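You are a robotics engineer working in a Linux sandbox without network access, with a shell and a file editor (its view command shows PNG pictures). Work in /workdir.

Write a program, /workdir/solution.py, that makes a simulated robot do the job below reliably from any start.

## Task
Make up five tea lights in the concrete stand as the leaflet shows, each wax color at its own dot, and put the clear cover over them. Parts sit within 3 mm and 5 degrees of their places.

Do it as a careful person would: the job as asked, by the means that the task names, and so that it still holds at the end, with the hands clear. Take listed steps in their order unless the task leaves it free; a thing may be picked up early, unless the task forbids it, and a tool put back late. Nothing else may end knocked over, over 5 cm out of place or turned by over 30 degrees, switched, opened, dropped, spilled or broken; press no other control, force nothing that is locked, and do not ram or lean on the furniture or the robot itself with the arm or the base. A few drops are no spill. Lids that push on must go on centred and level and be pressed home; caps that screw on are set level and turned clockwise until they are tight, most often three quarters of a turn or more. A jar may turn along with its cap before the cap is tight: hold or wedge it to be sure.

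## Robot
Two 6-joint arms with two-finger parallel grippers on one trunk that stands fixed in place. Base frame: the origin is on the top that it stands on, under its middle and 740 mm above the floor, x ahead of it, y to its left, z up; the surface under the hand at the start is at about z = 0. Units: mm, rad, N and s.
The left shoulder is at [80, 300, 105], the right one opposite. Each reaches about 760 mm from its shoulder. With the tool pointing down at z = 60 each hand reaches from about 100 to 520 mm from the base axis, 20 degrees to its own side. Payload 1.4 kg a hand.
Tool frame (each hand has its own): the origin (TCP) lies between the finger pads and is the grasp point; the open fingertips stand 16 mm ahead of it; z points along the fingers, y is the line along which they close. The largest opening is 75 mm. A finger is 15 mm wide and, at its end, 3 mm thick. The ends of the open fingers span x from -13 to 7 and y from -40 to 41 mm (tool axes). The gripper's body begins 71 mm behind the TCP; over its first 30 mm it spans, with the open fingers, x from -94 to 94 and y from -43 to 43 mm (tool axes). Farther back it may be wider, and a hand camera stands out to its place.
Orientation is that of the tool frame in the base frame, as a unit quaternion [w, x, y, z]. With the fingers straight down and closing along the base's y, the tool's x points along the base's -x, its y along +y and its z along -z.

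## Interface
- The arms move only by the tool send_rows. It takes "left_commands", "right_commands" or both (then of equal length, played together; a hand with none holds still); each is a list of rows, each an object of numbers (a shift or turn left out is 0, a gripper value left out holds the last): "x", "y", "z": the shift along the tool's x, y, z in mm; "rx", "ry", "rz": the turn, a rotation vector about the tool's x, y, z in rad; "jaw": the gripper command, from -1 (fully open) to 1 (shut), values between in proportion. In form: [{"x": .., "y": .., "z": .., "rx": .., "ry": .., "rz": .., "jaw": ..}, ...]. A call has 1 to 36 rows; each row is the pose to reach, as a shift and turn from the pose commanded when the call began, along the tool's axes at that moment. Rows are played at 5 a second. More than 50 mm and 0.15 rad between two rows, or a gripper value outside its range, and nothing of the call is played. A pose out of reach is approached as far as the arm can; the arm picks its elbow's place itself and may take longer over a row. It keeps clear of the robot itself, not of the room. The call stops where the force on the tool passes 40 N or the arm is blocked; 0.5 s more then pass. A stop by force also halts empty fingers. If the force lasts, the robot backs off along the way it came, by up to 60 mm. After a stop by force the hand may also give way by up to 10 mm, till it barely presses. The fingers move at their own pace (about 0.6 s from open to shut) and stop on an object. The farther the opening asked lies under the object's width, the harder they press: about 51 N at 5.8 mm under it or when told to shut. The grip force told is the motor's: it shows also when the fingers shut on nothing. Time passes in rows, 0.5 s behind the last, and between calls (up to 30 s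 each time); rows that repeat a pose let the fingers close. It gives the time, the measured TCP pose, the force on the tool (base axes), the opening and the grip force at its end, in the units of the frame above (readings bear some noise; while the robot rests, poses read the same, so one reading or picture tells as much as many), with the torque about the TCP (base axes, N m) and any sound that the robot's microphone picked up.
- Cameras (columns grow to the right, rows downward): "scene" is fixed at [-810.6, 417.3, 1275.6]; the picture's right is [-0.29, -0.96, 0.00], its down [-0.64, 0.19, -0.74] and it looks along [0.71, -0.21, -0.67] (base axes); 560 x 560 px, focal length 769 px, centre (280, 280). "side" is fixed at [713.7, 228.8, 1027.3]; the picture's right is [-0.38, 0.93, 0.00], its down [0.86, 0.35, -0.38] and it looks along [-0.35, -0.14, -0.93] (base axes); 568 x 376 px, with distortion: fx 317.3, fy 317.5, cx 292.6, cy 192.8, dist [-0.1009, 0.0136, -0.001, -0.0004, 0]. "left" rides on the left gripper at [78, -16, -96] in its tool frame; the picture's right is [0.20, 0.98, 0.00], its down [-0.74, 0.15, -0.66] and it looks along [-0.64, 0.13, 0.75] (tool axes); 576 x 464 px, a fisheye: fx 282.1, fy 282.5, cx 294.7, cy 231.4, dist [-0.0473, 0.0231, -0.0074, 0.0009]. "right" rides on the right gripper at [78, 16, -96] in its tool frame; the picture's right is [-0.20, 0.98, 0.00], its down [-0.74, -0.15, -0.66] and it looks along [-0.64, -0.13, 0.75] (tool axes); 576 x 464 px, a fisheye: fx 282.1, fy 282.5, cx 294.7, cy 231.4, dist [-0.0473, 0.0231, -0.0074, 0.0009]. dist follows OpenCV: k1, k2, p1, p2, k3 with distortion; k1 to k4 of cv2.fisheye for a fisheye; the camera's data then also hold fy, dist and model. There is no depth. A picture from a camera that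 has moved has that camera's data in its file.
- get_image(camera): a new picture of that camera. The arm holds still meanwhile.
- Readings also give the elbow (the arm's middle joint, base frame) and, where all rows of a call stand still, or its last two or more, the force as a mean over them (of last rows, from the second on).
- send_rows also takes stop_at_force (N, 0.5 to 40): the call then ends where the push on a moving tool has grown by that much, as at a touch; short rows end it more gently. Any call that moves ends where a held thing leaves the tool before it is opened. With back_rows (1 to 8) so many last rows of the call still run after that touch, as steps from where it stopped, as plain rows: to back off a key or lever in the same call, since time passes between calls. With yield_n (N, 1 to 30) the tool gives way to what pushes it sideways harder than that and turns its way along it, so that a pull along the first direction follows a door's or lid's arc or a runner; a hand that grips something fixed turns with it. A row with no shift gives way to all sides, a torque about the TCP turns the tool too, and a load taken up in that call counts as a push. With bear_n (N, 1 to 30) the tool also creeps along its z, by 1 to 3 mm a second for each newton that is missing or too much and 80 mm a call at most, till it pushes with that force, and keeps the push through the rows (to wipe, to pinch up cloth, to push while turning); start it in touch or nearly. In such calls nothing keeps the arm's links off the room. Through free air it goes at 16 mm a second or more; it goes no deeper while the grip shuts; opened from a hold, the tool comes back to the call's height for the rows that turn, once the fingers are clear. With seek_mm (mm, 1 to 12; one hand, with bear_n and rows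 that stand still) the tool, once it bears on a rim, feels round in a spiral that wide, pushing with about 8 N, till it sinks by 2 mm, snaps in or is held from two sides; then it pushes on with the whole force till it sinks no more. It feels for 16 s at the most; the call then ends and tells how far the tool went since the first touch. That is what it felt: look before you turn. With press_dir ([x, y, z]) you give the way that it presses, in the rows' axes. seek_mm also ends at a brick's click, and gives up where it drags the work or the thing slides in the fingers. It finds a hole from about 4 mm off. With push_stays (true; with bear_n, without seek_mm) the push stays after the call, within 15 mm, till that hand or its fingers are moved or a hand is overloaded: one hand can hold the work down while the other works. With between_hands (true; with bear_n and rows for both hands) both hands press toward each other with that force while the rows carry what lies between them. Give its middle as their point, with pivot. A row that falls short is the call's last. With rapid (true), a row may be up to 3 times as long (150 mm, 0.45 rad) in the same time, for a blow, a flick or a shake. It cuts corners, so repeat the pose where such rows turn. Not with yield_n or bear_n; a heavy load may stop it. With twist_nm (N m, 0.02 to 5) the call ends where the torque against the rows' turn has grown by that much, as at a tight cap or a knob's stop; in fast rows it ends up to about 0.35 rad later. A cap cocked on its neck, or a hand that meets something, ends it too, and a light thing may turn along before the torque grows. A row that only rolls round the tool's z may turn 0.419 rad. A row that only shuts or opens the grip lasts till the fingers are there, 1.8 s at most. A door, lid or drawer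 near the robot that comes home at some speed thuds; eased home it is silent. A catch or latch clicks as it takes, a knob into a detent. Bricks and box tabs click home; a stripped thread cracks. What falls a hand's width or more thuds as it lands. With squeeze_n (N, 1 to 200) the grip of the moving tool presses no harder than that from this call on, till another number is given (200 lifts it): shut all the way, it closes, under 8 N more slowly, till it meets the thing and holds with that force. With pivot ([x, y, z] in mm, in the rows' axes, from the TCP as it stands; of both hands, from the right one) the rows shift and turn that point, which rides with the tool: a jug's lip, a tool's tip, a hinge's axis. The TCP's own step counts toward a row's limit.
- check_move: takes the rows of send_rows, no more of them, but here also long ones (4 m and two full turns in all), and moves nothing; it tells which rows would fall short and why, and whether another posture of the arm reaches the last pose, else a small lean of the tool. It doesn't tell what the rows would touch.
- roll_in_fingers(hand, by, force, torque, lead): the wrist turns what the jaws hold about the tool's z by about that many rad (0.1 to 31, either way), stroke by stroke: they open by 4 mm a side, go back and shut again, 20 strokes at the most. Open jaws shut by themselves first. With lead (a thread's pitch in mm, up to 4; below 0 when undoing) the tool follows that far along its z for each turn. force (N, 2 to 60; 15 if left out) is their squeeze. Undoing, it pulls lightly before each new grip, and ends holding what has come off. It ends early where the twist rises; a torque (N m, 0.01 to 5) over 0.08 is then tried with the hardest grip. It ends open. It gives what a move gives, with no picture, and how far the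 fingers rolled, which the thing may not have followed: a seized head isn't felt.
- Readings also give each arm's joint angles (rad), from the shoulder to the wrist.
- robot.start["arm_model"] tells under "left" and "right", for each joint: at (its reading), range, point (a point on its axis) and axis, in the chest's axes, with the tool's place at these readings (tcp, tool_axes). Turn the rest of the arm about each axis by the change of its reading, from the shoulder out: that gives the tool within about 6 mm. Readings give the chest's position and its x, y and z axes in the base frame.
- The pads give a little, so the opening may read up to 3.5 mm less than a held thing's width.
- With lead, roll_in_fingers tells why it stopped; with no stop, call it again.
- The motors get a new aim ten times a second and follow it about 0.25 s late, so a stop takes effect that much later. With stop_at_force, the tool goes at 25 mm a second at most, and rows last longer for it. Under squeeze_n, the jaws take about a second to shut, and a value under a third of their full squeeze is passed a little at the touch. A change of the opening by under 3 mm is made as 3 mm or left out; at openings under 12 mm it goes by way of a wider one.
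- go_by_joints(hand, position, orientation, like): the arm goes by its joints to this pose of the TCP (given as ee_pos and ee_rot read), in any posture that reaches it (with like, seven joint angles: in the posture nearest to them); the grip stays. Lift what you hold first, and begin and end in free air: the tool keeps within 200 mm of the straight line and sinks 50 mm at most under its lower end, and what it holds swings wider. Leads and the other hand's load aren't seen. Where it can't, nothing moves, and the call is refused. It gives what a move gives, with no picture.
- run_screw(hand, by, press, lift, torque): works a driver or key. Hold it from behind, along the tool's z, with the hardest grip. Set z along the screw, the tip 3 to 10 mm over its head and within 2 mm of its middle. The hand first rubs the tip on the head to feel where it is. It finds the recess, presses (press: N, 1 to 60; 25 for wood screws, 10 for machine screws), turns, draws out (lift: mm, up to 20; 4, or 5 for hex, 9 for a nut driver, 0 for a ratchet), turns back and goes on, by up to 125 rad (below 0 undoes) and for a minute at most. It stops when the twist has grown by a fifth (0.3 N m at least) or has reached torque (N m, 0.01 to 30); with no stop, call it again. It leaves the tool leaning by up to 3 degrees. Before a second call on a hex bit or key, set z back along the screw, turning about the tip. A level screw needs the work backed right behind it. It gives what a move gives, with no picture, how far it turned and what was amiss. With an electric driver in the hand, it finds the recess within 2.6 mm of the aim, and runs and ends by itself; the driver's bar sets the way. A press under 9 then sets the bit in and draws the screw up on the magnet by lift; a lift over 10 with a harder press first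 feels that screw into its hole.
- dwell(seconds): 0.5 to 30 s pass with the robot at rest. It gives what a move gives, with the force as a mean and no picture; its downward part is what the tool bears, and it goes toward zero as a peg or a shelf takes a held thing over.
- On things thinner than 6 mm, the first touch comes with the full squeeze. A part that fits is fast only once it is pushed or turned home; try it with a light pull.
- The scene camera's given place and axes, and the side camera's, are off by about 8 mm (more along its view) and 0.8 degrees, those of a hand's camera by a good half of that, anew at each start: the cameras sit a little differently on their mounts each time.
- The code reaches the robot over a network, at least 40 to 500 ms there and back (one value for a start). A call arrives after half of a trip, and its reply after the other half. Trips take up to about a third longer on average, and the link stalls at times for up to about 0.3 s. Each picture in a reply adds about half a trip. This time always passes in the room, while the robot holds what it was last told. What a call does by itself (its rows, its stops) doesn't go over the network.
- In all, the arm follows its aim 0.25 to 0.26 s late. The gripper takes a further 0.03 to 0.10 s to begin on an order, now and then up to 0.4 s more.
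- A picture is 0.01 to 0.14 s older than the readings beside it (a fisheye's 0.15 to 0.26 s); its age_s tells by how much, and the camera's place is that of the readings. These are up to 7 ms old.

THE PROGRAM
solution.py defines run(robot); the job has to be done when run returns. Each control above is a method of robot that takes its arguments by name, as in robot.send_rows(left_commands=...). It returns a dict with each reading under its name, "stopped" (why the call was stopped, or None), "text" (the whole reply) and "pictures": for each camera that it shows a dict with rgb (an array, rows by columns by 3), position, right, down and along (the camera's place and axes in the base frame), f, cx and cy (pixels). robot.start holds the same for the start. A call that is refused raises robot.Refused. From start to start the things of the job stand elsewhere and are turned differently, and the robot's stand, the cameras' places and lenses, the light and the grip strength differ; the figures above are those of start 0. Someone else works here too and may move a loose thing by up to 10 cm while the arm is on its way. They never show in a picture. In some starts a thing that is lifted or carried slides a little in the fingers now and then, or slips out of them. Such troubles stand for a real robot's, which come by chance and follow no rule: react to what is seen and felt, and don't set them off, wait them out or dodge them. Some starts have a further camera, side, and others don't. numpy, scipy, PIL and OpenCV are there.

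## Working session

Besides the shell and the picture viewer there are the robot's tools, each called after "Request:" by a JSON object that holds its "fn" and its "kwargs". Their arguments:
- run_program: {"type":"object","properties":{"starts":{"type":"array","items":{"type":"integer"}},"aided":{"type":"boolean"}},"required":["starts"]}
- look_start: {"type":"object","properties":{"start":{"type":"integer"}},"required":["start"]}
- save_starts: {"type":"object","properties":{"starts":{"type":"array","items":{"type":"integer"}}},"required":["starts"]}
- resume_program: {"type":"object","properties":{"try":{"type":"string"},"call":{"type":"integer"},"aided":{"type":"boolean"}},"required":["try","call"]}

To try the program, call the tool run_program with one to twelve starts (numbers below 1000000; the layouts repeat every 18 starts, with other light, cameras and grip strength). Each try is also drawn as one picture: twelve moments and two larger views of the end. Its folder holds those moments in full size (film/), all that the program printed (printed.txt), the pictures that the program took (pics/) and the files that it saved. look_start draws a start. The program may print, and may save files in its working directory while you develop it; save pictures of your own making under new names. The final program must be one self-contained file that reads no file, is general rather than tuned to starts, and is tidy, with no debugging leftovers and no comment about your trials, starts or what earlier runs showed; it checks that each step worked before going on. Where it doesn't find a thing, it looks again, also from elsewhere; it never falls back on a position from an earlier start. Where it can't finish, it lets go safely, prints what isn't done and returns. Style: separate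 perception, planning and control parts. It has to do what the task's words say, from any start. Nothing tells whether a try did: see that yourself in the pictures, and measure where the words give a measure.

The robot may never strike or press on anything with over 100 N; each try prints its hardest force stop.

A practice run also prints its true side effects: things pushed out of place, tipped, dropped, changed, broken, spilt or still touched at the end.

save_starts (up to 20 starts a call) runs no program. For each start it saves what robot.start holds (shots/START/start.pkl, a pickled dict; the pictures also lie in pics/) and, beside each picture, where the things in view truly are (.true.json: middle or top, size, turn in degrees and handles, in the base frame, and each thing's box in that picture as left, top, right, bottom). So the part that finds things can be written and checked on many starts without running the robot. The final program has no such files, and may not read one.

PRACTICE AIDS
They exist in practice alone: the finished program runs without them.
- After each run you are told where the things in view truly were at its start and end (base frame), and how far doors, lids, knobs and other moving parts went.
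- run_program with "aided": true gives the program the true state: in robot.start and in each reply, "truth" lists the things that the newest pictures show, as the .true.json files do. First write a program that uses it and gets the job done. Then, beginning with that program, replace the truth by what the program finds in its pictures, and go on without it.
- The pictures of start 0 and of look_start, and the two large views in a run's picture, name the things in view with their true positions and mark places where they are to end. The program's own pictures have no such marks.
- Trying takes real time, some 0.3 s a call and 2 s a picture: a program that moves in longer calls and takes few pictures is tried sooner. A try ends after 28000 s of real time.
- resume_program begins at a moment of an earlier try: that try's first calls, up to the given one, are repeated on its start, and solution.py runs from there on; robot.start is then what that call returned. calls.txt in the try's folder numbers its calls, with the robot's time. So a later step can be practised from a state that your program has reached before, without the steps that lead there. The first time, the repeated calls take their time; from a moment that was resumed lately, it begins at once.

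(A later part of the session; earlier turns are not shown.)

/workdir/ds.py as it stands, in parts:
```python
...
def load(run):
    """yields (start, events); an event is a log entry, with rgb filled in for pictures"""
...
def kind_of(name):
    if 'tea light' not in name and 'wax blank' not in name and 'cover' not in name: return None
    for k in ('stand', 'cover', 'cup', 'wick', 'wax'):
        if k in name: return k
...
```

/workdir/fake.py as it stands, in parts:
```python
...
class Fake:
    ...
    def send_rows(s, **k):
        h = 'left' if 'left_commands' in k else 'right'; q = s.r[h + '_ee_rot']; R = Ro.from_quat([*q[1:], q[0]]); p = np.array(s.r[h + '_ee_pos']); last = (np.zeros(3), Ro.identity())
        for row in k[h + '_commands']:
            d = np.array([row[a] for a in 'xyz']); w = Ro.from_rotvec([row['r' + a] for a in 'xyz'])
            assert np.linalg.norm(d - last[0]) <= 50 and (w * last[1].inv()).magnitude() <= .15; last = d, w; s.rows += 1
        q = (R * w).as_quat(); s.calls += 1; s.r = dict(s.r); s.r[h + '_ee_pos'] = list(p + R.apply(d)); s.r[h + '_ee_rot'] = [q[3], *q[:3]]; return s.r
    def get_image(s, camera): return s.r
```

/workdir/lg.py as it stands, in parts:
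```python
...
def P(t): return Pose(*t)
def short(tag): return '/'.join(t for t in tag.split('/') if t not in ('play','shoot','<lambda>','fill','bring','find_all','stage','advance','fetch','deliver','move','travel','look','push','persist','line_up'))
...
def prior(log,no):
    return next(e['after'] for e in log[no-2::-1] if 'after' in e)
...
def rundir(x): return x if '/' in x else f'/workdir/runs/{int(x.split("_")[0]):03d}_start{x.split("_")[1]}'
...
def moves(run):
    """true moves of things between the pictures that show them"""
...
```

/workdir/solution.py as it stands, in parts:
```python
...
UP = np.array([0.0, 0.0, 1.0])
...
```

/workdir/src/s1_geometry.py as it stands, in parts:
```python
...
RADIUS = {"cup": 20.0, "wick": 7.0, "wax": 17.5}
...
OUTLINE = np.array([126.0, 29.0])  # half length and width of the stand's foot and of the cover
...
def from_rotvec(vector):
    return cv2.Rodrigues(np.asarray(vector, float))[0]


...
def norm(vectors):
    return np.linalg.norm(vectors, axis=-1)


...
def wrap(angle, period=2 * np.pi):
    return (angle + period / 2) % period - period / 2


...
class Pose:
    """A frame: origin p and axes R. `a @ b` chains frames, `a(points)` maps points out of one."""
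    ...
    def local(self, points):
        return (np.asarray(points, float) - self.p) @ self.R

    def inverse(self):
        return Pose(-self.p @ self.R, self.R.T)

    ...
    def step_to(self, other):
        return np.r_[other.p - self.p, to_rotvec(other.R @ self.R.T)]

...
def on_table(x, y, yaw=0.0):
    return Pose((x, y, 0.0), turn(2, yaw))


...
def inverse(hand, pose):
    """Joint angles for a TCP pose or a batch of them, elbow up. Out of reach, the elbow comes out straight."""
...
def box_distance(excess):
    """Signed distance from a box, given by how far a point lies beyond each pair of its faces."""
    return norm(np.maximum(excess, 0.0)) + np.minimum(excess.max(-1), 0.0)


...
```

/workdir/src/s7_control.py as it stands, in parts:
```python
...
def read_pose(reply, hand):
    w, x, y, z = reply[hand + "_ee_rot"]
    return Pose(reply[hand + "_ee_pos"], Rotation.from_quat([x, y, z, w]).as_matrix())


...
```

View /workdir/tmp/m.png

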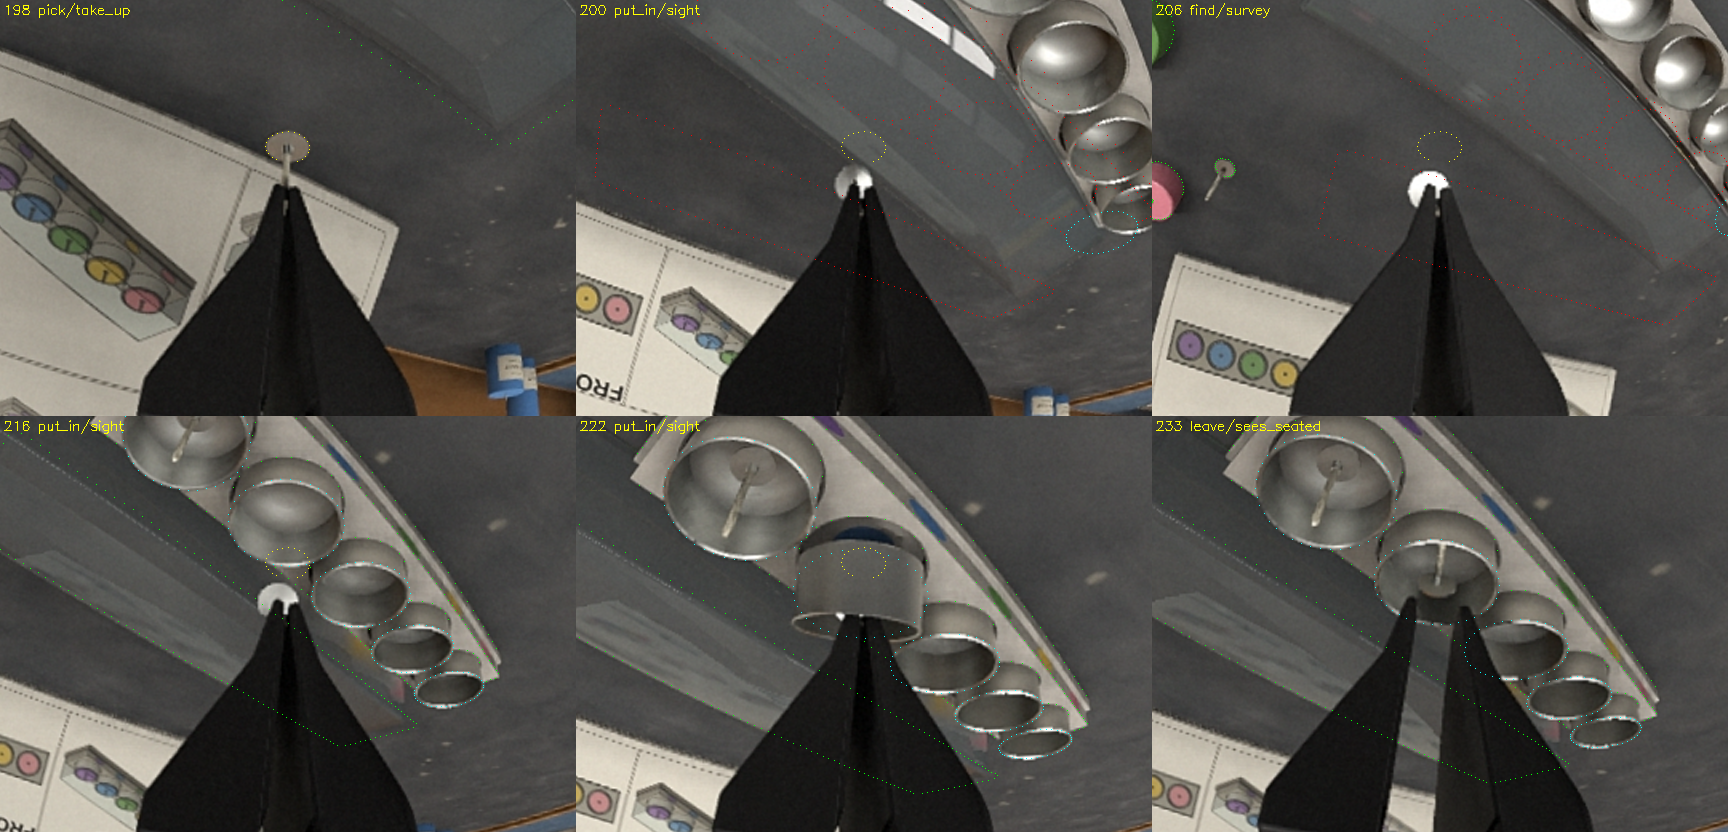

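```bash
cd /workdir && python3 - <<'E'
from lg import *
s,log=load(rundir('23_115'))
last=None
for e in log[:330]:
    T=e['reply'].get('truth',[]); c=[t for t in T if kind_of(t['name'])=='cover']
    if c and (c[0]['centre'],c[0]['yaw'])!=last: last=(c[0]['centre'],c[0]['yaw']); print(e['no'],short(e['tag']),last,c[0]['tilt'])
e=log[198]; B=prior(log,199); T0=P(B['tool']['left']); held=T0.inverse()@P(B['cam']['left'])@P(B['load'][1])
for r in e['args']['left_commands']:
    T=T0@Pose([r[k] for k in 'xyz'],from_rotvec(np.array([r[k] for k in ('rx','ry','rz')])))
    print(T.p.round(0),(T@held).p.round(0),end=' | ')
print(e['reply']['clock'],log[196]['reply']['clock'])
print([ (k,x.round(1)) for k,c,x,h,m in B['things'] if k in('cover','stand')])
E
cat runs/023_start115/printed.txt | head -5; ls runs/023_start115 | head -20; grep -n "" runs/023_start115/calls.txt | sed -n 197,202p | cut -c1-200
```

```text
[532. 109.  92.] [536. 107.  55.] | [529. 110.  92.] [534. 108.  55.] | [526. 110.  92.] [531. 108.  56.] | [522. 111.  93.] [526. 109.  56.] | [516. 112.  93.] [520. 110.  56.] | [509. 113.  93.] [513. 111.  56.] | [499. 114.  93.] [504. 112.  56.] | [484. 117.  92.] [489. 115.  55.] | [467. 120.  91.] [471. 118.  54.] | [448. 124.  90.] [452. 122.  53.] | [427. 128.  89.] [432. 127.  52.] | [408. 133.  88.] [412. 131.  51.] | [392. 137.  87.] [396. 135.  50.] | [379. 140.  86.] [383. 139.  49.] | [369. 143.  86.] [373. 141.  49.] | [363. 145.  86.] [367. 143.  49.] | [362. 145.  81.] [366. 143.  44.] | [362. 145.  78.] [367. 143.  41.] | [362. 145.  78.] [367. 143.  41.] | 424.8 420.0
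[('stand', array([401.6, 182.3,   0.7])), ('cover', array([450.5, 116.7,   0.8]))]
#202 Setback: the stand isn't seen where it was.
#326 The wax doesn't seem to sit well in its place.
#430 The wax doesn't seem to sit well in its place.
#440 Setback: the wax isn't in the fingers.
#676 Setback: the next wax or its place isn't found.
calls.txt
film
film.png
pics
printed.txt
rec.pkl
solution.py
197:197 420.0 s send_rows
198:198 420.1 s get_image
199:199 424.8 s send_rows
200:200 424.9 s get_image
201:201 425.3 s get_image
202:202 426.7 s send_rows
```

```bash
cd /workdir && python3 lg.py 23_115 -p 190 198 200
```

```text
(no output)
```

View /workdir/tmp/m.png

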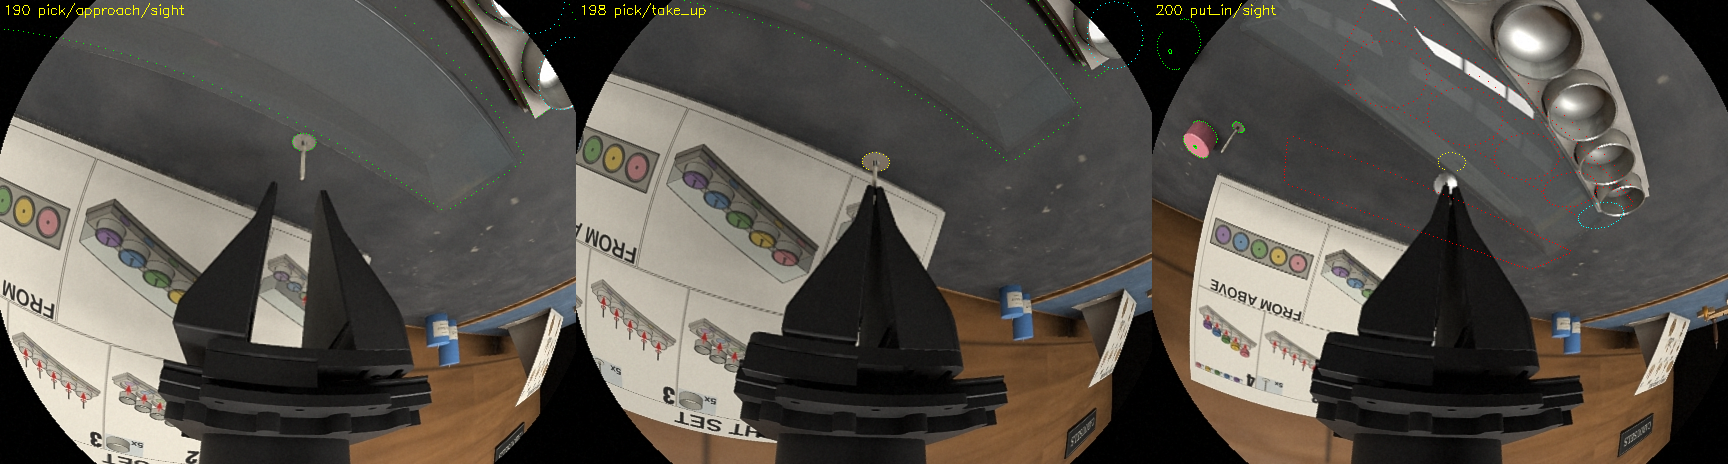

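```bash
cd /workdir && cat exp/dip.py; python3 lg.py 23_116 136 143 | cut -c1-150; python3 - <<'E'
from lg import *
for r in ('23_109','23_114','23_120','23_116'):
    print(r,[(no,t['name'][:14],t['centre'][:2]) for no,t in moves(rundir(r))])
E
```

```text
def run(robot):
    job = Job(robot); job.find(list(HEIGHT)); sc = job.scene
    def truth(p):
        T = [t for t in robot.get_image(camera="scene")["truth"] if 'wax' in t['name']]
        return np.array(min(T, key=lambda t: norm(np.array(t['centre'][:2]) - p[:2]))['centre'], float)
    used = []
    def target():
        best = None
        for w in sc.of_kind('wax'):
            for h in HANDS:
                a, r = bearing(h, w.place)
                if not 330 < r < 500: continue
                sp = Space(sc, h, 0., without=[w], ahead=True)
                g = sp.gaps(batch([leant(sp, stance(h, a, x, 38., .68)) for x in np.arange(270, 641, 15.)])).min()
                if g > 3 and (best is None or abs(r - 440) < best[0]): best = (abs(r - 440), w, h)
        return best
    for mode, back in (('old', 1), (1., 1), (.5, 1), (.25, 1), (1., 0), (.5, 0)):
        b = target()
        if b is None: print('no target'); return
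        _, w, h = b; hand = job.hand(h); a, r = bearing(h, w.place); p0 = truth(w.place); hit = None
        for c in (30, 25, 20, 16, 12, 9, 6, 3):
            ends = [leant(hand.space(), stance(h, a, x, 20 + c + 15., .68)) for x in (630., 280.)][::1 if back else -1]
            try:
                hand.go(ends[0], 0.); hand.arm.glide(ends[0])
                way = [leant(hand.space(), p) for p in sweep(h, *ends, 30.)]
                if mode == 'old': hand.arm.move([sc.estimate.reading_for(h, p) for p in way + way[-1:] * 2])
                else: hand.arm.travel(way, pace=mode)
                hand.go(hand.arm.tool.shifted(60 * UP))
            except Setback as e: print(e)
            p1 = truth(w.place)
            if norm(p1 - p0) > 1.5: hit = c; break
        print(mode, 'back' if back else 'out', h, round(r), 'hit at', hit, p1 - p0)
        sc.estimate.loosen(w, 3., on_table(*p1[:2]))
136    PIC pick/sight
137 l pick/take_up/withdraw 14 [-33.6   1.3 -41.9] tcp [633.9  43.6  78.1] p42 op 3.7 g 11.0 F [4.2, -2.6, 1.1] 
138    PIC pick/take_up
139 l pick/take_up/grip 4 [0. 0. 0.] tcp [631.5  44.5  73. ] p41 op 3.7 g 10.9 F [1.9, -1.2, -0.3] 
140    PIC pick/take_up
141 l set_down/put_down/go 26 [ 306.1 -189.1 -256.9] tcp [187.6  40.5  76.7] p39 op 3.0 g 8.1 F [-0.9, 4.9, -2.2] 
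142    PIC set_down/put_down
143 l set_down/put_down/glide 15 [25.3 -1.3 32.1] tcp [185.7  40.5  34.4] p31 op 3.0 g 8.3 F [-0.1, 0.2, 0.2] 
23_109 [(48, 'tea light cup', [335.0, 40.0]), (93, 'tea light cup', [511.0, -4.0]), (124, 'tea light cup', [120.0, -28.0]), (161, 'tea light cup', [119.0, -25.0]), (323, 'tea light wick', [120.0, -25.0])]
23_114 [(120, 'tea light cup', [177.0, 76.0]), (142, 'tea light cup', [322.0, -101.0])]
23_120 []
23_116 [(88, 'tea light cup', [559.0, -20.0]), (141, 'concrete tea l', [262.0, -45.0]), (144, 'tea light cup', [167.0, 27.0]), (189, 'tea light cup', [721.0, 104.0]), (193, 'tea light cup', [728.0, 104.0]), (209, 'tea light cup', [196.0, 27.0])]
```

```bash
cd /workdir && python3 - <<'E'
from lg import *
s,log=load(rundir('23_116'))
for no in (136,138,140,142):
    e=log[no-1]; T=e['reply']['truth']
    print(no,[(t['centre'],t['tilt']) for t in T if kind_of(t['name'])=='cup' and t['centre'][2]>13], [ (t['centre'],t['yaw']) for t in T if kind_of(t['name'])=='stand'])
def path(run,no,h):
    s,log=load(rundir(run)); e=log[no-1]; B=prior(log,no); T0=P(B['tool'][h]); held=T0.inverse()@P(B['cam'][h])@P(B['load'][1])
    prev=next(x for x in log[no-2::-1] if x['name']=='send_rows')
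    R0=read_pose(prev['reply'],h); R1=read_pose(e['reply'],h); T1=P(e['after']['tool'][h])
    rows=e['args'][h+'_commands']; St=[Pose([r[k] for k in 'xyz'],from_rotvec(np.array([r[k] for k in ('rx','ry','rz')]))) for r in rows]
    print(run,no,'end miss',(R1.p-(R0@St[-1]).p).round(1), 'clock',e['reply']['clock']-prev['reply']['clock'],len(rows))
    for i,S in enumerate(St):
        A=R0@S; f=i/(len(St)-1); off=(1-f)*(T0.p-R0.p)+f*(T1.p-R1.p)
        print(((A@held).p+off).round(0),inverse(h,A).round(2))
path('23_116',141,'left'); path('23_115',199,'left')
E
```

```text
136 [([237.0, -33.0, 21.0], 0), ([284.0, -31.0, 21.0], 0), ([332.0, -30.0, 21.0], 0)] [([333.0, -30.0, 9.0], -178.0)]
138 [([237.0, -33.0, 21.0], 0), ([284.0, -31.0, 21.0], 0), ([332.0, -30.0, 21.0], 0), ([618.0, 30.0, 57.0], 3)] [([333.0, -30.0, 9.0], -178.0)]
140 [([237.0, -33.0, 21.0], 0), ([284.0, -31.0, 21.0], 0), ([332.0, -30.0, 21.0], 0), ([618.0, 30.0, 57.0], 3)] [([333.0, -30.0, 9.0], -178.0)]
142 [([166.0, -50.0, 21.0], 0), ([213.0, -47.0, 21.0], 0), ([262.0, -45.0, 21.0], 0), ([169.0, 25.0, 64.0], 9)] [([262.0, -45.0, 9.0], -177.0)]
23_116 141 end miss [ 2.2 -1.  -0.9] clock 6.600000000000023 26
[629.  24.  47.] [-0.41  1.15  0.38  0.93  0.01  0.02]
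[626.  23.  47.] [-0.42  1.12  0.45  0.9   0.01  0.02]
[621.  21.  46.] [-0.42  1.08  0.53  0.86  0.01  0.02]
[614.  18.  44.] [-0.43  1.03  0.62  0.82  0.01  0.02]
[606.  14.  43.] [-0.44  0.99  0.7   0.79  0.01  0.02]
[593.   9.  42.] [-0.46  0.93  0.81  0.74  0.01  0.02]
[576.   2.  42.] [-0.48  0.86  0.94  0.69  0.01  0.02]
[554.  -6.  43.] [-0.51  0.78  1.07  0.63  0.01  0.01]
[530. -14.  43.] [-0.55  0.71  1.2   0.58  0.01  0.01]
[505. -21.  44.] [-0.58  0.64  1.32  0.54  0.01  0.01]
[478. -27.  44.] [-0.62  0.56  1.43  0.5   0.01  0.01]
[450. -31.  45.] [-0.66  0.49  1.54  0.47  0.01  0.  ]
[421. -34.  45.] [-0.7   0.42  1.64  0.44  0.01 -0.  ]
[392. -35.  46.] [-0.74  0.34  1.74  0.42  0.01 -0.01]
[363. -34.  47.] [-0.78  0.26  1.84  0.4   0.   -0.01]
[333. -31.  47.] [-0.83  0.19  1.93  0.39  0.   -0.01]
[304. -26.  48.] [-0.87  0.11  2.02  0.38  0.   -0.02]
[275. -19.  49.] [-0.92  0.02  2.1   0.38  0.   -0.02]
[248. -10.  50.] [-0.96 -0.06  2.18  0.39 -0.   -0.02]
[224.  -0.  51.] [-1.   -0.14  2.25  0.41 -0.   -0.03]
[205.   9.  51.] [-1.04 -0.21  2.3   0.42 -0.   -0.03]
[191.  16.  52.] [-1.06 -0.27  2.34  0.44 -0.   -0.03]
[181.  22.  52.] [-1.08 -0.31  2.37  0.46 -0.   -0.03]
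[175.  26.  52.] [-1.1  -0.33  2.38  0.47 -0.   -0.03]
[172.  27.  52.] [-1.1  -0.34  2.39  0.47 -0.   -0.03]
[172.  27.  52.] [-1.1  -0.34  2.39  0.47 -0.   -0.03]
23_115 199 end miss [ 8.7 -8.   3.1] clock 4.800000000000011 19
[534. 107.  55.] [-0.37  1.04  0.4   1.42  0.04  0.08]
[532. 108.  55.] [-0.37  1.    0.47  1.39  0.04  0.08]
[529. 109.  56.] [-0.37  0.95  0.56  1.35  0.04  0.08]
[525. 110.  56.] [-0.38  0.9   0.64  1.31  0.04  0.08]
[519. 111.  56.] [-0.38  0.85  0.74  1.26  0.04  0.08]
[512. 112.  57.] [-0.38  0.8   0.83  1.22  0.04  0.07]
[502. 114.  57.] [-0.38  0.74  0.93  1.18  0.04  0.07]
[487. 118.  57.] [-0.39  0.66  1.07  1.12  0.04  0.07]
[470. 122.  57.] [-0.4   0.58  1.2   1.07  0.03  0.06]
[451. 126.  57.] [-0.4   0.5   1.33  1.03  0.03  0.05]
[431. 132.  56.] [-0.41  0.41  1.45  0.99  0.03  0.04]
[412. 137.  56.] [-0.42  0.33  1.56  0.96  0.03  0.04]
[395. 142.  56.] [-0.42  0.27  1.64  0.95  0.02  0.03]
[382. 146.  56.] [-0.43  0.22  1.71  0.93  0.02  0.03]
[373. 149.  56.] [-0.43  0.19  1.75  0.93  0.02  0.02]
[367. 151.  56.] [-0.44  0.16  1.78  0.92  0.02  0.02]
[366. 152.  52.] [-0.44  0.16  1.8   0.91  0.02  0.02]
[366. 152.  49.] [-0.44  0.16  1.81  0.89  0.02  0.02]
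[366. 152.  49.] [-0.44  0.16  1.81  0.89  0.02  0.02]
```

```bash
cd /workdir && cat > tmp/mv.py <<'E'
"""things that moved on the table without being held: when, how far, and where our hand went meanwhile"""
import sys; sys.path.insert(0,'/workdir')
from lg import *
def tcp_path(log,i):
    e=log[i]; h='left' if 'left_commands' in e['args'] else 'right'
    B=next((x['after'] for x in log[i-1::-1] if 'after' in x),None)
    if i==0 or B is None: return h,np.zeros((0,3))
    T0=P(B['tool'][h]); T1=P(e['after']['tool'][h]); rows=e['args'][h+'_commands']
    pts=np.array([T0([r[k] for k in 'xyz']) for r in rows]); f=np.linspace(0,1,len(pts))[:,None]
    return h,pts+f*(T1.p-pts[-1])
for run in sorted(sum((glob.glob(f'/workdir/runs/{int(a):03d}_*') for a in sys.argv[1:]),[])):
    try: s,log=load(run)
    except Exception: continue
    # beliefs: things whose believed place jumps while not carried
    prev=None
    for i,e in enumerate(log):
        B=e.get('after')
        if not B: continue
        if prev and len(prev['things'])==len(B['things']) and (prev['load'] is None)==(B['load'] is None) and e['no']>50:
            for a,b in zip(prev['things'],B['things']):
                if a[0]==b[0] and norm(a[2][:2]-b[2][:2])>12 and a[3]>0.5:
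                    last=max((j for j in range(i) if 'after' in log[j] and any(t[0]==a[0] and norm(t[2][:2]-a[2][:2])<4 and t[4]==0 and t[3]<a[3]-1e-6 for t in log[j]['after']['things'])),default=0)
                    best=(1e9,0,0,0)
                    for j in range(last,i):
                        if log[j]['name']!='send_rows' or 'after' not in log[j]: continue
                        h,pts=tcp_path(log,j)
                        if len(pts)<3: continue
                        T=on_table(*a[2]); l=T.local(pts); d=norm(l[:,:2])-RADIUS[a[0]] if a[0] in RADIUS else box_distance(np.abs(l[:,:2])-OUTLINE)
                        k=np.argmin(np.maximum(d,0)+pts[:,2]*.5); c=max(d[k],0)+pts[k,2]*.5
                        if c<best[0]: best=(c,j+1,round(d[k]),round(pts[k,2]),(pts[-1]-pts[0])[:2].round(),log[j]['after']['load'] and log[j]['after']['load'][0])
                    print(run[-12:].split('/')[-1],f'#{last+2}-{i+1}',a[0],a[2][:2].round(),'by',(b[2][:2]-a[2][:2]).round(),round(np.degrees(wrap(b[2][2]-a[2][2],np.pi))) if a[0] not in RADIUS else '','| nearest pass',best[1:])
        prev=B
E
python3 tmp/mv.py 17 20 21 23 2>&1 | cut -c1-170
```

```text
017_start54 #2-70 cup [446. 198.] by [33.  1.]  | nearest pass (69, -10, 65, array([139., 231.]), None)
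017_start55 #70-113 cup [423.  52.] by [85.  5.]  | nearest pass (111, 1, 67, array([ 210., -386.]), None)
017_start55 #106-122 cup [369. -54.] by [275. 214.]  | nearest pass (105, 44, 34, array([ 2., -2.]), None)
017_start56 #2-85 cup [633. 368.] by [ 2. 23.]  | nearest pass (84, 3, 67, array([234., 213.]), None)
017_start57 #301-304 wax [171. -23.] by [-57. -44.]  | nearest pass (302, -15, 67, array([-144., -143.]), None)
017_start58 #2-404 wax [222. 100.] by [-18. -13.]  | nearest pass (276, -10, 64, array([-155., -247.]), None)
017_start58 #415-431 wax [ 255. -182.] by [-74.  45.]  | nearest pass (429, -13, 68, array([-140., -345.]), None)
017_start61 #2-112 cup [560. 357.] by [-6. 31.]  | nearest pass (111, 1, 67, array([134., 135.]), None)
017_start63 #2-80 cup [278. 296.] by [19. 21.]  | nearest pass (69, -2, 67, array([-84., 159.]), None)
020_start74 #2-67 cup [335. 341.] by [63. 31.]  | nearest pass (66, 49, 43, array([ 1., -5.]), None)
020_start77 #112-115 cup [485. 447.] by [-41. -82.]  | nearest pass (113, 0, 68, array([132., 255.]), None)
020_start86 #2-70 cup [447. 404.] by [11. 21.]  | nearest pass (69, -9, 65, array([115., 262.]), None)
020_start88 #100-189 wax [ 363. -243.] by [55. 49.]  | nearest pass (101, -9, 86, array([-178., -354.]), None)
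021_start102 #83-86 cup [266. 371.] by [ 77. -11.]  | nearest pass (84, -18, 64, array([-58., 153.]), None)
021_start102 #2-800 wick [338. 225.] by [-106.  422.]  | nearest pass (571, 0, 54, array([ 6., -1.]), 'wick')
021_start103 #345-406 cover [459.  44.] by [ -0. -89.] 0 | nearest pass (393, 0, 73, array([168., -51.]), None)
021_start107 #2-56 cup [512. 463.] by [-166.  -86.]  | nearest pass (46, -2, 67, array([336.,  -0.]), None)
021_start90 #2-76 cup [614.  55.] by [-139.  126.]  | nearest pass (52, 98, 28, array([ 1., -0.]), None)
021_start90 #2-80 cup [475. 182.] by [ 4. 17.]  | nearest pass (78, 0, 67, array([ 256., -258.]), None)
021_start91 #372-415 stand [317. -52.] by [-30. -16.] -5 | nearest pass (371, -28, 62, array([0., 1.]), None)
021_start97 #362-441 wax [ 230. -211.] by [-94. -11.]  | nearest pass (439, -11, 67, array([-239., -452.]), None)
023_start114 #2-105 cup [710. -74.] by [-80. 203.]  | nearest pass (91, 20, 69, array([415., 190.]), None)
023_start114 #89-105 cover [ 472. -184.] by [ -0. -12.] 1 | nearest pass (91, 1, 88, array([415., 190.]), None)
023_start115 #196-213 stand [402. 182.] by [-34.  34.] -14 | nearest pass (199, -22, 88, array([-160.,   37.]), 'wick')
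023_start115 #188-213 cover [450. 117.] by [-68.  44.] -17 | nearest pass (189, -14, 84, array([196., -12.]), None)
023_start116 #126-152 stand [340. -32.] by [-71. -14.] 2 | nearest pass (125, -11, 46, array([-4.,  5.]), None)
023_start116 #2-183 cup [708.  86.] by [23. 14.]  | nearest pass (182, 18, 69, array([ 481., -364.]), None)
```

```bash
cd /workdir && cat > tmp/mkreplay.py <<'E'
"""mkreplay.py run call '[(height, slow), ...]' -> solution.py that replays one recorded call at other heights"""
import sys; sys.path.insert(0,'/workdir')
from lg import *
s,log=load(rundir(sys.argv[1])); no=int(sys.argv[2]); e=log[no-1]; h='left' if 'left_commands' in e['args'] else 'right'
prev=next(x for x in log[no-2::-1] if x['name']=='send_rows'); R0=read_pose(prev['reply'],h)
rows=[[round(r[k],4) for k in ('x','y','z','rx','ry','rz')] for r in e['args'][h+'_commands']]
open('/workdir/solution.py','w').write(f'''
import numpy as np
from scipy.spatial.transform import Rotation as Ro
ROWS=np.array({rows}); U=np.array({(R0.R.T@UP).tolist()}); H={h!r}; PLAN={sys.argv[3]}
def run(robot):
    at=[np.zeros(6)]
    def send(ps):
        for i in range(0,len(ps),36):
            R=Ro.from_rotvec(at[0][3:]); out=[]
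            for p in ps[i:i+36]: out.append(dict(zip(('x','y','z','rx','ry','rz'),np.r_[R.inv().apply(p[:3]-at[0][:3]),(R.inv()*Ro.from_rotvec(p[3:])).as_rotvec()].tolist())))
            r=robot.send_rows(**{{H+'_commands':out}}); at[0]=p
        return r
    up=lambda z: np.r_[U*z,0,0,0]
    def ramp(a,b,n): return [a+(b-a)*(1-np.cos(np.pi*k/n))/2 for k in range(1,n+1)]+[b]
    def state():
        T=robot.get_image(camera=H)['truth']
        return [(t['name'][-5:],t['centre'],t['yaw'] if 'stand' in t['name'] else t['tilt']) for t in T if 'stand' in t['name'] or t['centre'][2]>40 and 'leaf' not in t['name']]
    for z,slow in PLAN:
        if np.any(at[0]!=up(z)): send(ramp(at[0],up(z),8)); robot.get_image(camera=H)
        way=np.vstack([np.zeros(6),ROWS]); t=np.linspace(0,len(ROWS),int(len(ROWS)*slow)+1)[1:]
        ps=[np.array([np.interp(x,np.arange(len(way)),way[:,j]) for j in range(6)])+up(z) for x in t]
        r=send(ps); print(z,slow,r[H+'_ee_pos'],state())
        send(ramp(at[0],ROWS[-1]+up(45),5)); send([p+up(45) for p in way[::-1]]); send(ramp(at[0],up(20),6))
''')
E
python3 tmp/mkreplay.py 23_115 199 '[(20,1),(14,1),(9,1),(5,1),(2,1),(0,1),(-3,1)]' && python3 -c "import ast;ast.parse(open('solution.py').read())"
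```

```text
(no output)
```

Request:
{"fn": "resume_program", "kwargs": {"try": "023_start115", "call": 198, "aided": true}}

```text
start 115: the program ran to its end; ended at 530 s after 49 calls; force stops 0; side effects: tea wick is still touched; picture: runs/024_start115/film.png
truly, at the start (base frame, mm): concrete tea light stand middle [399.0, 181.0, 9.0], turned -138.0 degrees; tea light cup middle [452.0, 4.0, 11.0], turned -24.0 degrees; tea light cup middle [313.0, 377.0, 11.0], turned 85.0 degrees; tea light cup middle [752.0, 222.0, 11.0], turned 68.0 degrees; tea light cup middle [403.0, 302.0, 11.0], turned 87.0 degrees; tea light cup middle [552.0, 386.0, 11.0], turned -103.0 degrees; tea light wick middle [251.0, 270.0, 16.0], turned 157.0 degrees; tea light wick middle [224.0, 81.0, 16.0], turned 144.0 degrees; tea light wick middle [532.0, 106.0, 16.0], turned -134.0 degrees; tea light wick middle [335.0, -49.0, 16.0], turned 101.0 degrees; tea light wick middle [337.0, 277.0, 16.0], turned -173.0 degrees; pink wax blank middle [320.0, -101.0, 10.0], turned 53.0 degrees; yellow wax blank middle [229.0, -212.0, 10.0], turned 98.0 degrees; green wax blank middle [234.0, -30.0, 10.0], turned 109.0 degrees; blue wax blank middle [120.0, 154.0, 10.0], turned 25.0 degrees; purple wax blank middle [167.0, 46.0, 10.0], turned 17.0 degrees
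truly, at the end (base frame, mm): concrete tea light stand middle [367.0, 215.0, 9.0], turned -156.0 degrees; tea light cup middle [322.0, 196.0, 21.0], turned -142.0 degrees; tea light cup middle [367.0, 215.0, 21.0], turned 27.0 degrees; tea light cup middle [455.0, 254.0, 21.0], turned 53.0 degrees; tea light cup middle [278.0, 177.0, 21.0], turned -3.0 degrees; tea light cup middle [410.0, 234.0, 21.0], turned 58.0 degrees; tea light wick middle [251.0, 270.0, 16.0], turned 157.0 degrees; tea light wick middle [224.0, 81.0, 16.0], turned 144.0 degrees; tea light wick middle [518.0, 108.0, 65.0], turned 177.0 degrees; tea light wick middle [335.0, -49.0, 16.0], turned 101.0 degrees; tea light wick middle [279.0, 177.0, 28.0], turned 94.0 degrees; pink wax blank middle [320.0, -101.0, 10.0], turned 53.0 degrees; yellow wax blank middle [229.0, -212.0, 10.0], turned 98.0 degrees; green wax blank middle [234.0, -30.0, 10.0], turned 109.0 degrees; blue wax blank middle [120.0, 154.0, 10.0], turned 25.0 degrees; purple wax blank middle [167.0, 46.0, 10.0], turned 17.0 degrees
20 1 [361.6, 155.1, 86.4] [('stand', [399.0, 181.0, 9.0], -138.0), (' wick', [362.0, 150.0, 67.0], 0)]
14 1 [349.7, 157.1, 80.5] [('stand', [399.0, 181.0, 9.0], -138.0), (' wick', [351.0, 152.0, 62.0], 0)]
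9 1 [349.0, 158.2, 73.7] [('stand', [399.0, 181.0, 9.0], -138.0), (' wick', [350.0, 154.0, 55.0], 0)]
5 1 [350.1, 158.4, 70.2] [('stand', [399.0, 181.0, 9.0], -138.0), (' wick', [351.0, 154.0, 51.0], 0)]
2 1 [363.6, 148.1, 75.3] [('stand', [367.0, 215.0, 9.0], -156.0), (' wick', [373.0, 138.0, 62.0], 56)]
0 1 [351.1, 157.6, 70.9] [('stand', [367.0, 215.0, 9.0], -156.0), (' wick', [360.0, 150.0, 57.0], 55)]
-3 1 [354.0, 156.5, 69.7] [('stand', [367.0, 215.0, 9.0], -156.0), (' wick', [364.0, 148.0, 56.0], 58)]
```

```bash
cd /workdir
python3 - <<'E'
from lg import *
s,log=load(rundir('23_115'))
for no in (189,191,193,195,197,199,202,203):
    r=log[no-1]['reply']; R=read_pose(r,'left'); rows=log[no-1]['args']['left_commands']
    print(no,short(log[no-1]['tag']),R.p,np.array(r['left_joint angles']).round(3),'true',P(log[no-1]['after']['tool']['left']).p.round(1),[round(rows[-1][k],3) for k in ('x','y','z','rx','ry','rz')])
e=log[198]; R0=read_pose(log[196]['reply'],'left'); r=e['args']['left_commands'][-1]
A=R0@Pose([r[k] for k in 'xyz'],from_rotvec(np.array([r[k] for k in ('rx','ry','rz')]))); print(A.p, A.step_to(read_pose(e['reply'],'left')))
E
cat runs/024_start115/calls.txt | sed -n 196,212p; grep -n "LIMIT\|def joint_margin" -A3 src/s1_geometry.py | head -40
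```

```text
189 pick/approach/go [525.3 112.4  60.2] [ 0.38  0.93  0.    0.71  1.23  1.53 -0.08] true [525.3 109.1  62.3] [-62.221, 185.735, -7.639, -0.123, -0.355, -0.831]
191 pick/approach/glide [529.6 112.7  50.9] [ 0.38  0.92  0.    0.77  1.17  1.53 -0.08] true [529.4 109.9  52.8] [0.116, 1.528, 13.808, -0.001, -0.006, -0.0]
193 pick/approach/glide [531.5 111.2  37.3] [ 0.38  0.94  0.    0.8   1.13  1.53 -0.08] true [531.6 109.1  39.1] [1.91, -0.396, 12.917, 0.002, 0.004, -0.001]
195 pick/grasp/close_on/grip [531.1 111.1  35.3] [ 0.38  0.94  0.    0.81  1.12  1.53 -0.08] true [530.9 108.6  36.8] [0.0, 0.0, 0.0, 0.0, 0.0, 0.0]
197 pick/take_up/withdraw [532.1 112.9  90.1] [ 0.37  1.06  0.    0.35  1.45  1.53 -0.08] true [532.3 109.1  92.3] [-13.289, -0.173, -49.043, 0.0, -0.001, -0.003]
199 put_in/go [372.1 147.6  85.8] [ 0.44  0.17  0.    1.79  0.86  1.54 -0.02] true [371.7 145.8  89. ] [165.369, -36.669, -40.726, -0.001, 0.007, -0.0]
202 dropped_into/grip [371.2 147.2  85.6] [ 0.44  0.17  0.    1.79  0.86  1.54 -0.01] true [370.7 145.   88.9] [0.0, 0.0, 0.0, 0.0, 0.0, 0.0]
203 recover/grip [370.9 147.3  85.6] [ 0.44  0.17  0.    1.79  0.86  1.54 -0.01] true [370.4 145.1  88.9] [0.0, 0.0, 0.0, 0.0, 0.0, 0.0]
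[363.36 155.6   82.75] [ 8.74 -8.    3.05 -0.03 -0.03 -0.01]
196 417.1 s get_image
197 420.0 s send_rows
198 420.1 s get_image
199 421.7 s send_rows
200 421.8 s get_image
201 426.4 s send_rows
202 426.5 s get_image
203 428.4 s send_rows
204 432.5 s send_rows
205 434.5 s send_rows
206 437.0 s send_rows
207 437.1 s get_image
208 441.6 s send_rows
209 441.8 s get_image
210 443.7 s send_rows
211 448.4 s send_rows
212 450.5 s send_rows
197:def joint_margin(q):
198-    return np.minimum(q - JOINT_RANGE[:, 0], JOINT_RANGE[:, 1] - q).min(-1)
199-
200-
```

```bash
cd /workdir && python3 tmp/mkreplay.py 23_115 199 '[(0,1)]' && sed -i 's/^        send(ramp(at\[0\],ROWS\[-1\].*$//' solution.py && tail -5 solution.py
```

```text
        if np.any(at[0]!=up(z)): send(ramp(at[0],up(z),8)); robot.get_image(camera=H)
        way=np.vstack([np.zeros(6),ROWS]); t=np.linspace(0,len(ROWS),int(len(ROWS)*slow)+1)[1:]
        ps=[np.array([np.interp(x,np.arange(len(way)),way[:,j]) for j in range(6)])+up(z) for x in t]
        r=send(ps); print(z,slow,r[H+'_ee_pos'],state())
```

Request:
{"fn": "resume_program", "kwargs": {"try": "023_start115", "call": 198, "aided": true}}

```text
start 115: the program ran to its end; ended at 425 s after 2 calls; force stops 0; side effects: tea wick is still touched; picture: runs/025_start115/film.png
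truly, at the start (base frame, mm): concrete tea light stand middle [399.0, 181.0, 9.0], turned -138.0 degrees; tea light cup middle [452.0, 4.0, 11.0], turned -24.0 degrees; tea light cup middle [313.0, 377.0, 11.0], turned 85.0 degrees; tea light cup middle [752.0, 222.0, 11.0], turned 68.0 degrees; tea light cup middle [403.0, 302.0, 11.0], turned 87.0 degrees; tea light cup middle [552.0, 386.0, 11.0], turned -103.0 degrees; tea light wick middle [251.0, 270.0, 16.0], turned 157.0 degrees; tea light wick middle [224.0, 81.0, 16.0], turned 144.0 degrees; tea light wick middle [532.0, 106.0, 16.0], turned -134.0 degrees; tea light wick middle [335.0, -49.0, 16.0], turned 101.0 degrees; tea light wick middle [337.0, 277.0, 16.0], turned -173.0 degrees; pink wax blank middle [320.0, -101.0, 10.0], turned 53.0 degrees; yellow wax blank middle [229.0, -212.0, 10.0], turned 98.0 degrees; green wax blank middle [234.0, -30.0, 10.0], turned 109.0 degrees; blue wax blank middle [120.0, 154.0, 10.0], turned 25.0 degrees; purple wax blank middle [167.0, 46.0, 10.0], turned 17.0 degrees
truly, at the end (base frame, mm): concrete tea light stand middle [373.0, 206.0, 9.0], turned -152.0 degrees; tea light cup middle [331.0, 184.0, 21.0], turned -137.0 degrees; tea light cup middle [373.0, 207.0, 21.0], turned 31.0 degrees; tea light cup middle [458.0, 253.0, 21.0], turned 58.0 degrees; tea light cup middle [288.0, 161.0, 21.0], turned 1.0 degrees; tea light cup middle [415.0, 230.0, 21.0], turned 64.0 degrees; tea light wick middle [251.0, 270.0, 16.0], turned 157.0 degrees; tea light wick middle [224.0, 81.0, 16.0], turned 144.0 degrees; tea light wick middle [384.0, 136.0, 74.0], turned 162.0 degrees; tea light wick middle [335.0, -49.0, 16.0], turned 101.0 degrees; tea light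 wick middle [289.0, 161.0, 28.0], turned 99.0 degrees; pink wax blank middle [320.0, -101.0, 10.0], turned 53.0 degrees; yellow wax blank middle [229.0, -212.0, 10.0], turned 98.0 degrees; green wax blank middle [234.0, -30.0, 10.0], turned 109.0 degrees; blue wax blank middle [120.0, 154.0, 10.0], turned 25.0 degrees; purple wax blank middle [167.0, 46.0, 10.0], turned 17.0 degrees
0 1 [376.1, 145.5, 88.3] [('stand', [373.0, 206.0, 9.0], -152.0), (' wick', [384.0, 136.0, 74.0], 47)]
```

```bash
cd /workdir && cp solution.py tmp/replay0.py && python3 - <<'E'
s=open('/workdir/tmp/replay0.py').read()
s=s[:s.index("    for z,slow in PLAN")]+'''    for k,p in enumerate([np.zeros(6)]+list(ROWS[:12])):
        r=send([p]); w=[t['centre'] for t in r['truth'] if 'wick' in t['name'] and t['centre'][2]>35]
        print(k,r[H+'_ee_pos'],np.round(r[H+'_joint angles'],2)[[1,3,4]],w,r['stopped'] or '', r['text'][:200] if k==0 else '')
    print(state())
'''
open('/workdir/solution.py','w').write(s)
E
```

```text
(no output)
```

Request:
{"fn": "resume_program", "kwargs": {"try": "023_start115", "call": 198, "aided": true}}

```text
start 115: the program ran to its end; ended at 432 s after 14 calls; force stops 0; side effects: tea wick is still touched; picture: runs/026_start115/film.png
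truly, at the start (base frame, mm): concrete tea light stand middle [399.0, 181.0, 9.0], turned -138.0 degrees; tea light cup middle [452.0, 4.0, 11.0], turned -24.0 degrees; tea light cup middle [313.0, 377.0, 11.0], turned 85.0 degrees; tea light cup middle [752.0, 222.0, 11.0], turned 68.0 degrees; tea light cup middle [403.0, 302.0, 11.0], turned 87.0 degrees; tea light cup middle [552.0, 386.0, 11.0], turned -103.0 degrees; tea light wick middle [251.0, 270.0, 16.0], turned 157.0 degrees; tea light wick middle [224.0, 81.0, 16.0], turned 144.0 degrees; tea light wick middle [532.0, 106.0, 16.0], turned -134.0 degrees; tea light wick middle [335.0, -49.0, 16.0], turned 101.0 degrees; tea light wick middle [337.0, 277.0, 16.0], turned -173.0 degrees; pink wax blank middle [320.0, -101.0, 10.0], turned 53.0 degrees; yellow wax blank middle [229.0, -212.0, 10.0], turned 98.0 degrees; green wax blank middle [234.0, -30.0, 10.0], turned 109.0 degrees; blue wax blank middle [120.0, 154.0, 10.0], turned 25.0 degrees; purple wax blank middle [167.0, 46.0, 10.0], turned 17.0 degrees
truly, at the end (base frame, mm): concrete tea light stand middle [399.0, 181.0, 9.0], turned -138.0 degrees; tea light cup middle [363.0, 149.0, 21.0], turned -122.0 degrees; tea light cup middle [398.0, 181.0, 21.0], turned 46.0 degrees; tea light cup middle [470.0, 245.0, 21.0], turned 71.0 degrees; tea light cup middle [327.0, 117.0, 21.0], turned 17.0 degrees; tea light cup middle [434.0, 213.0, 21.0], turned 76.0 degrees; tea light wick middle [251.0, 270.0, 16.0], turned 157.0 degrees; tea light wick middle [224.0, 81.0, 16.0], turned 144.0 degrees; tea light wick middle [409.0, 137.0, 70.0], turned -134.0 degrees; tea light wick middle [335.0, -49.0, 16.0], turned 101.0 degrees; tea light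 wick middle [328.0, 118.0, 28.0], turned 114.0 degrees; pink wax blank middle [320.0, -101.0, 10.0], turned 53.0 degrees; yellow wax blank middle [229.0, -212.0, 10.0], turned 98.0 degrees; green wax blank middle [234.0, -30.0, 10.0], turned 109.0 degrees; blue wax blank middle [120.0, 154.0, 10.0], turned 25.0 degrees; purple wax blank middle [167.0, 46.0, 10.0], turned 17.0 degrees
0 [532.0, 111.8, 90.4] [1.06 0.34 1.45] [[530.0, 107.0, 70.0]]  clock: 421.1
left_ee_pos: [532.0, 111.8, 90.4]
left_ee_rot: [0.138, 0.225, 0.964, -0.04]
left_wrist_force: [1.5, -0.4, 0.4]
left_mean force: [-0.05, -0.11, 0.67]
left_moment: [0.03, 0.02, 0.02]
left_o
1 [528.9, 112.6, 83.9] [1.04 0.41 1.42] [[526.0, 108.0, 62.0]]  
2 [529.6, 111.9, 89.1] [0.99 0.49 1.37] [[523.0, 110.0, 61.0]]  
3 [525.1, 113.4, 83.9] [0.96 0.57 1.34] [[523.0, 110.0, 61.0]]  
4 [520.9, 114.6, 83.5] [0.92 0.64 1.31] [[521.0, 110.0, 63.0]]  
5 [515.0, 116.4, 85.0] [0.87 0.73 1.27] [[516.0, 112.0, 65.0]]  
6 [508.9, 117.9, 86.3] [0.82 0.81 1.24] [[510.0, 113.0, 66.0]]  
7 [499.9, 121.1, 87.7] [0.76 0.92 1.18] [[500.0, 115.0, 68.0]]  
8 [485.2, 123.2, 88.1] [0.67 1.06 1.13] [[486.0, 118.0, 68.0]]  
9 [467.3, 124.5, 87.6] [0.59 1.2  1.07] [[468.0, 120.0, 68.0]]  
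10 [448.8, 128.7, 88.7] [0.52 1.31 1.05] [[450.0, 124.0, 69.0]]  
11 [428.2, 135.5, 88.8] [0.42 1.44 1.  ] [[429.0, 131.0, 69.0]]  
12 [408.9, 140.9, 89.4] [0.35 1.55 0.98] [[410.0, 136.0, 70.0]]  
[('stand', [399.0, 181.0, 9.0], -138.0), (' wick', [409.0, 137.0, 70.0], 0)]
```

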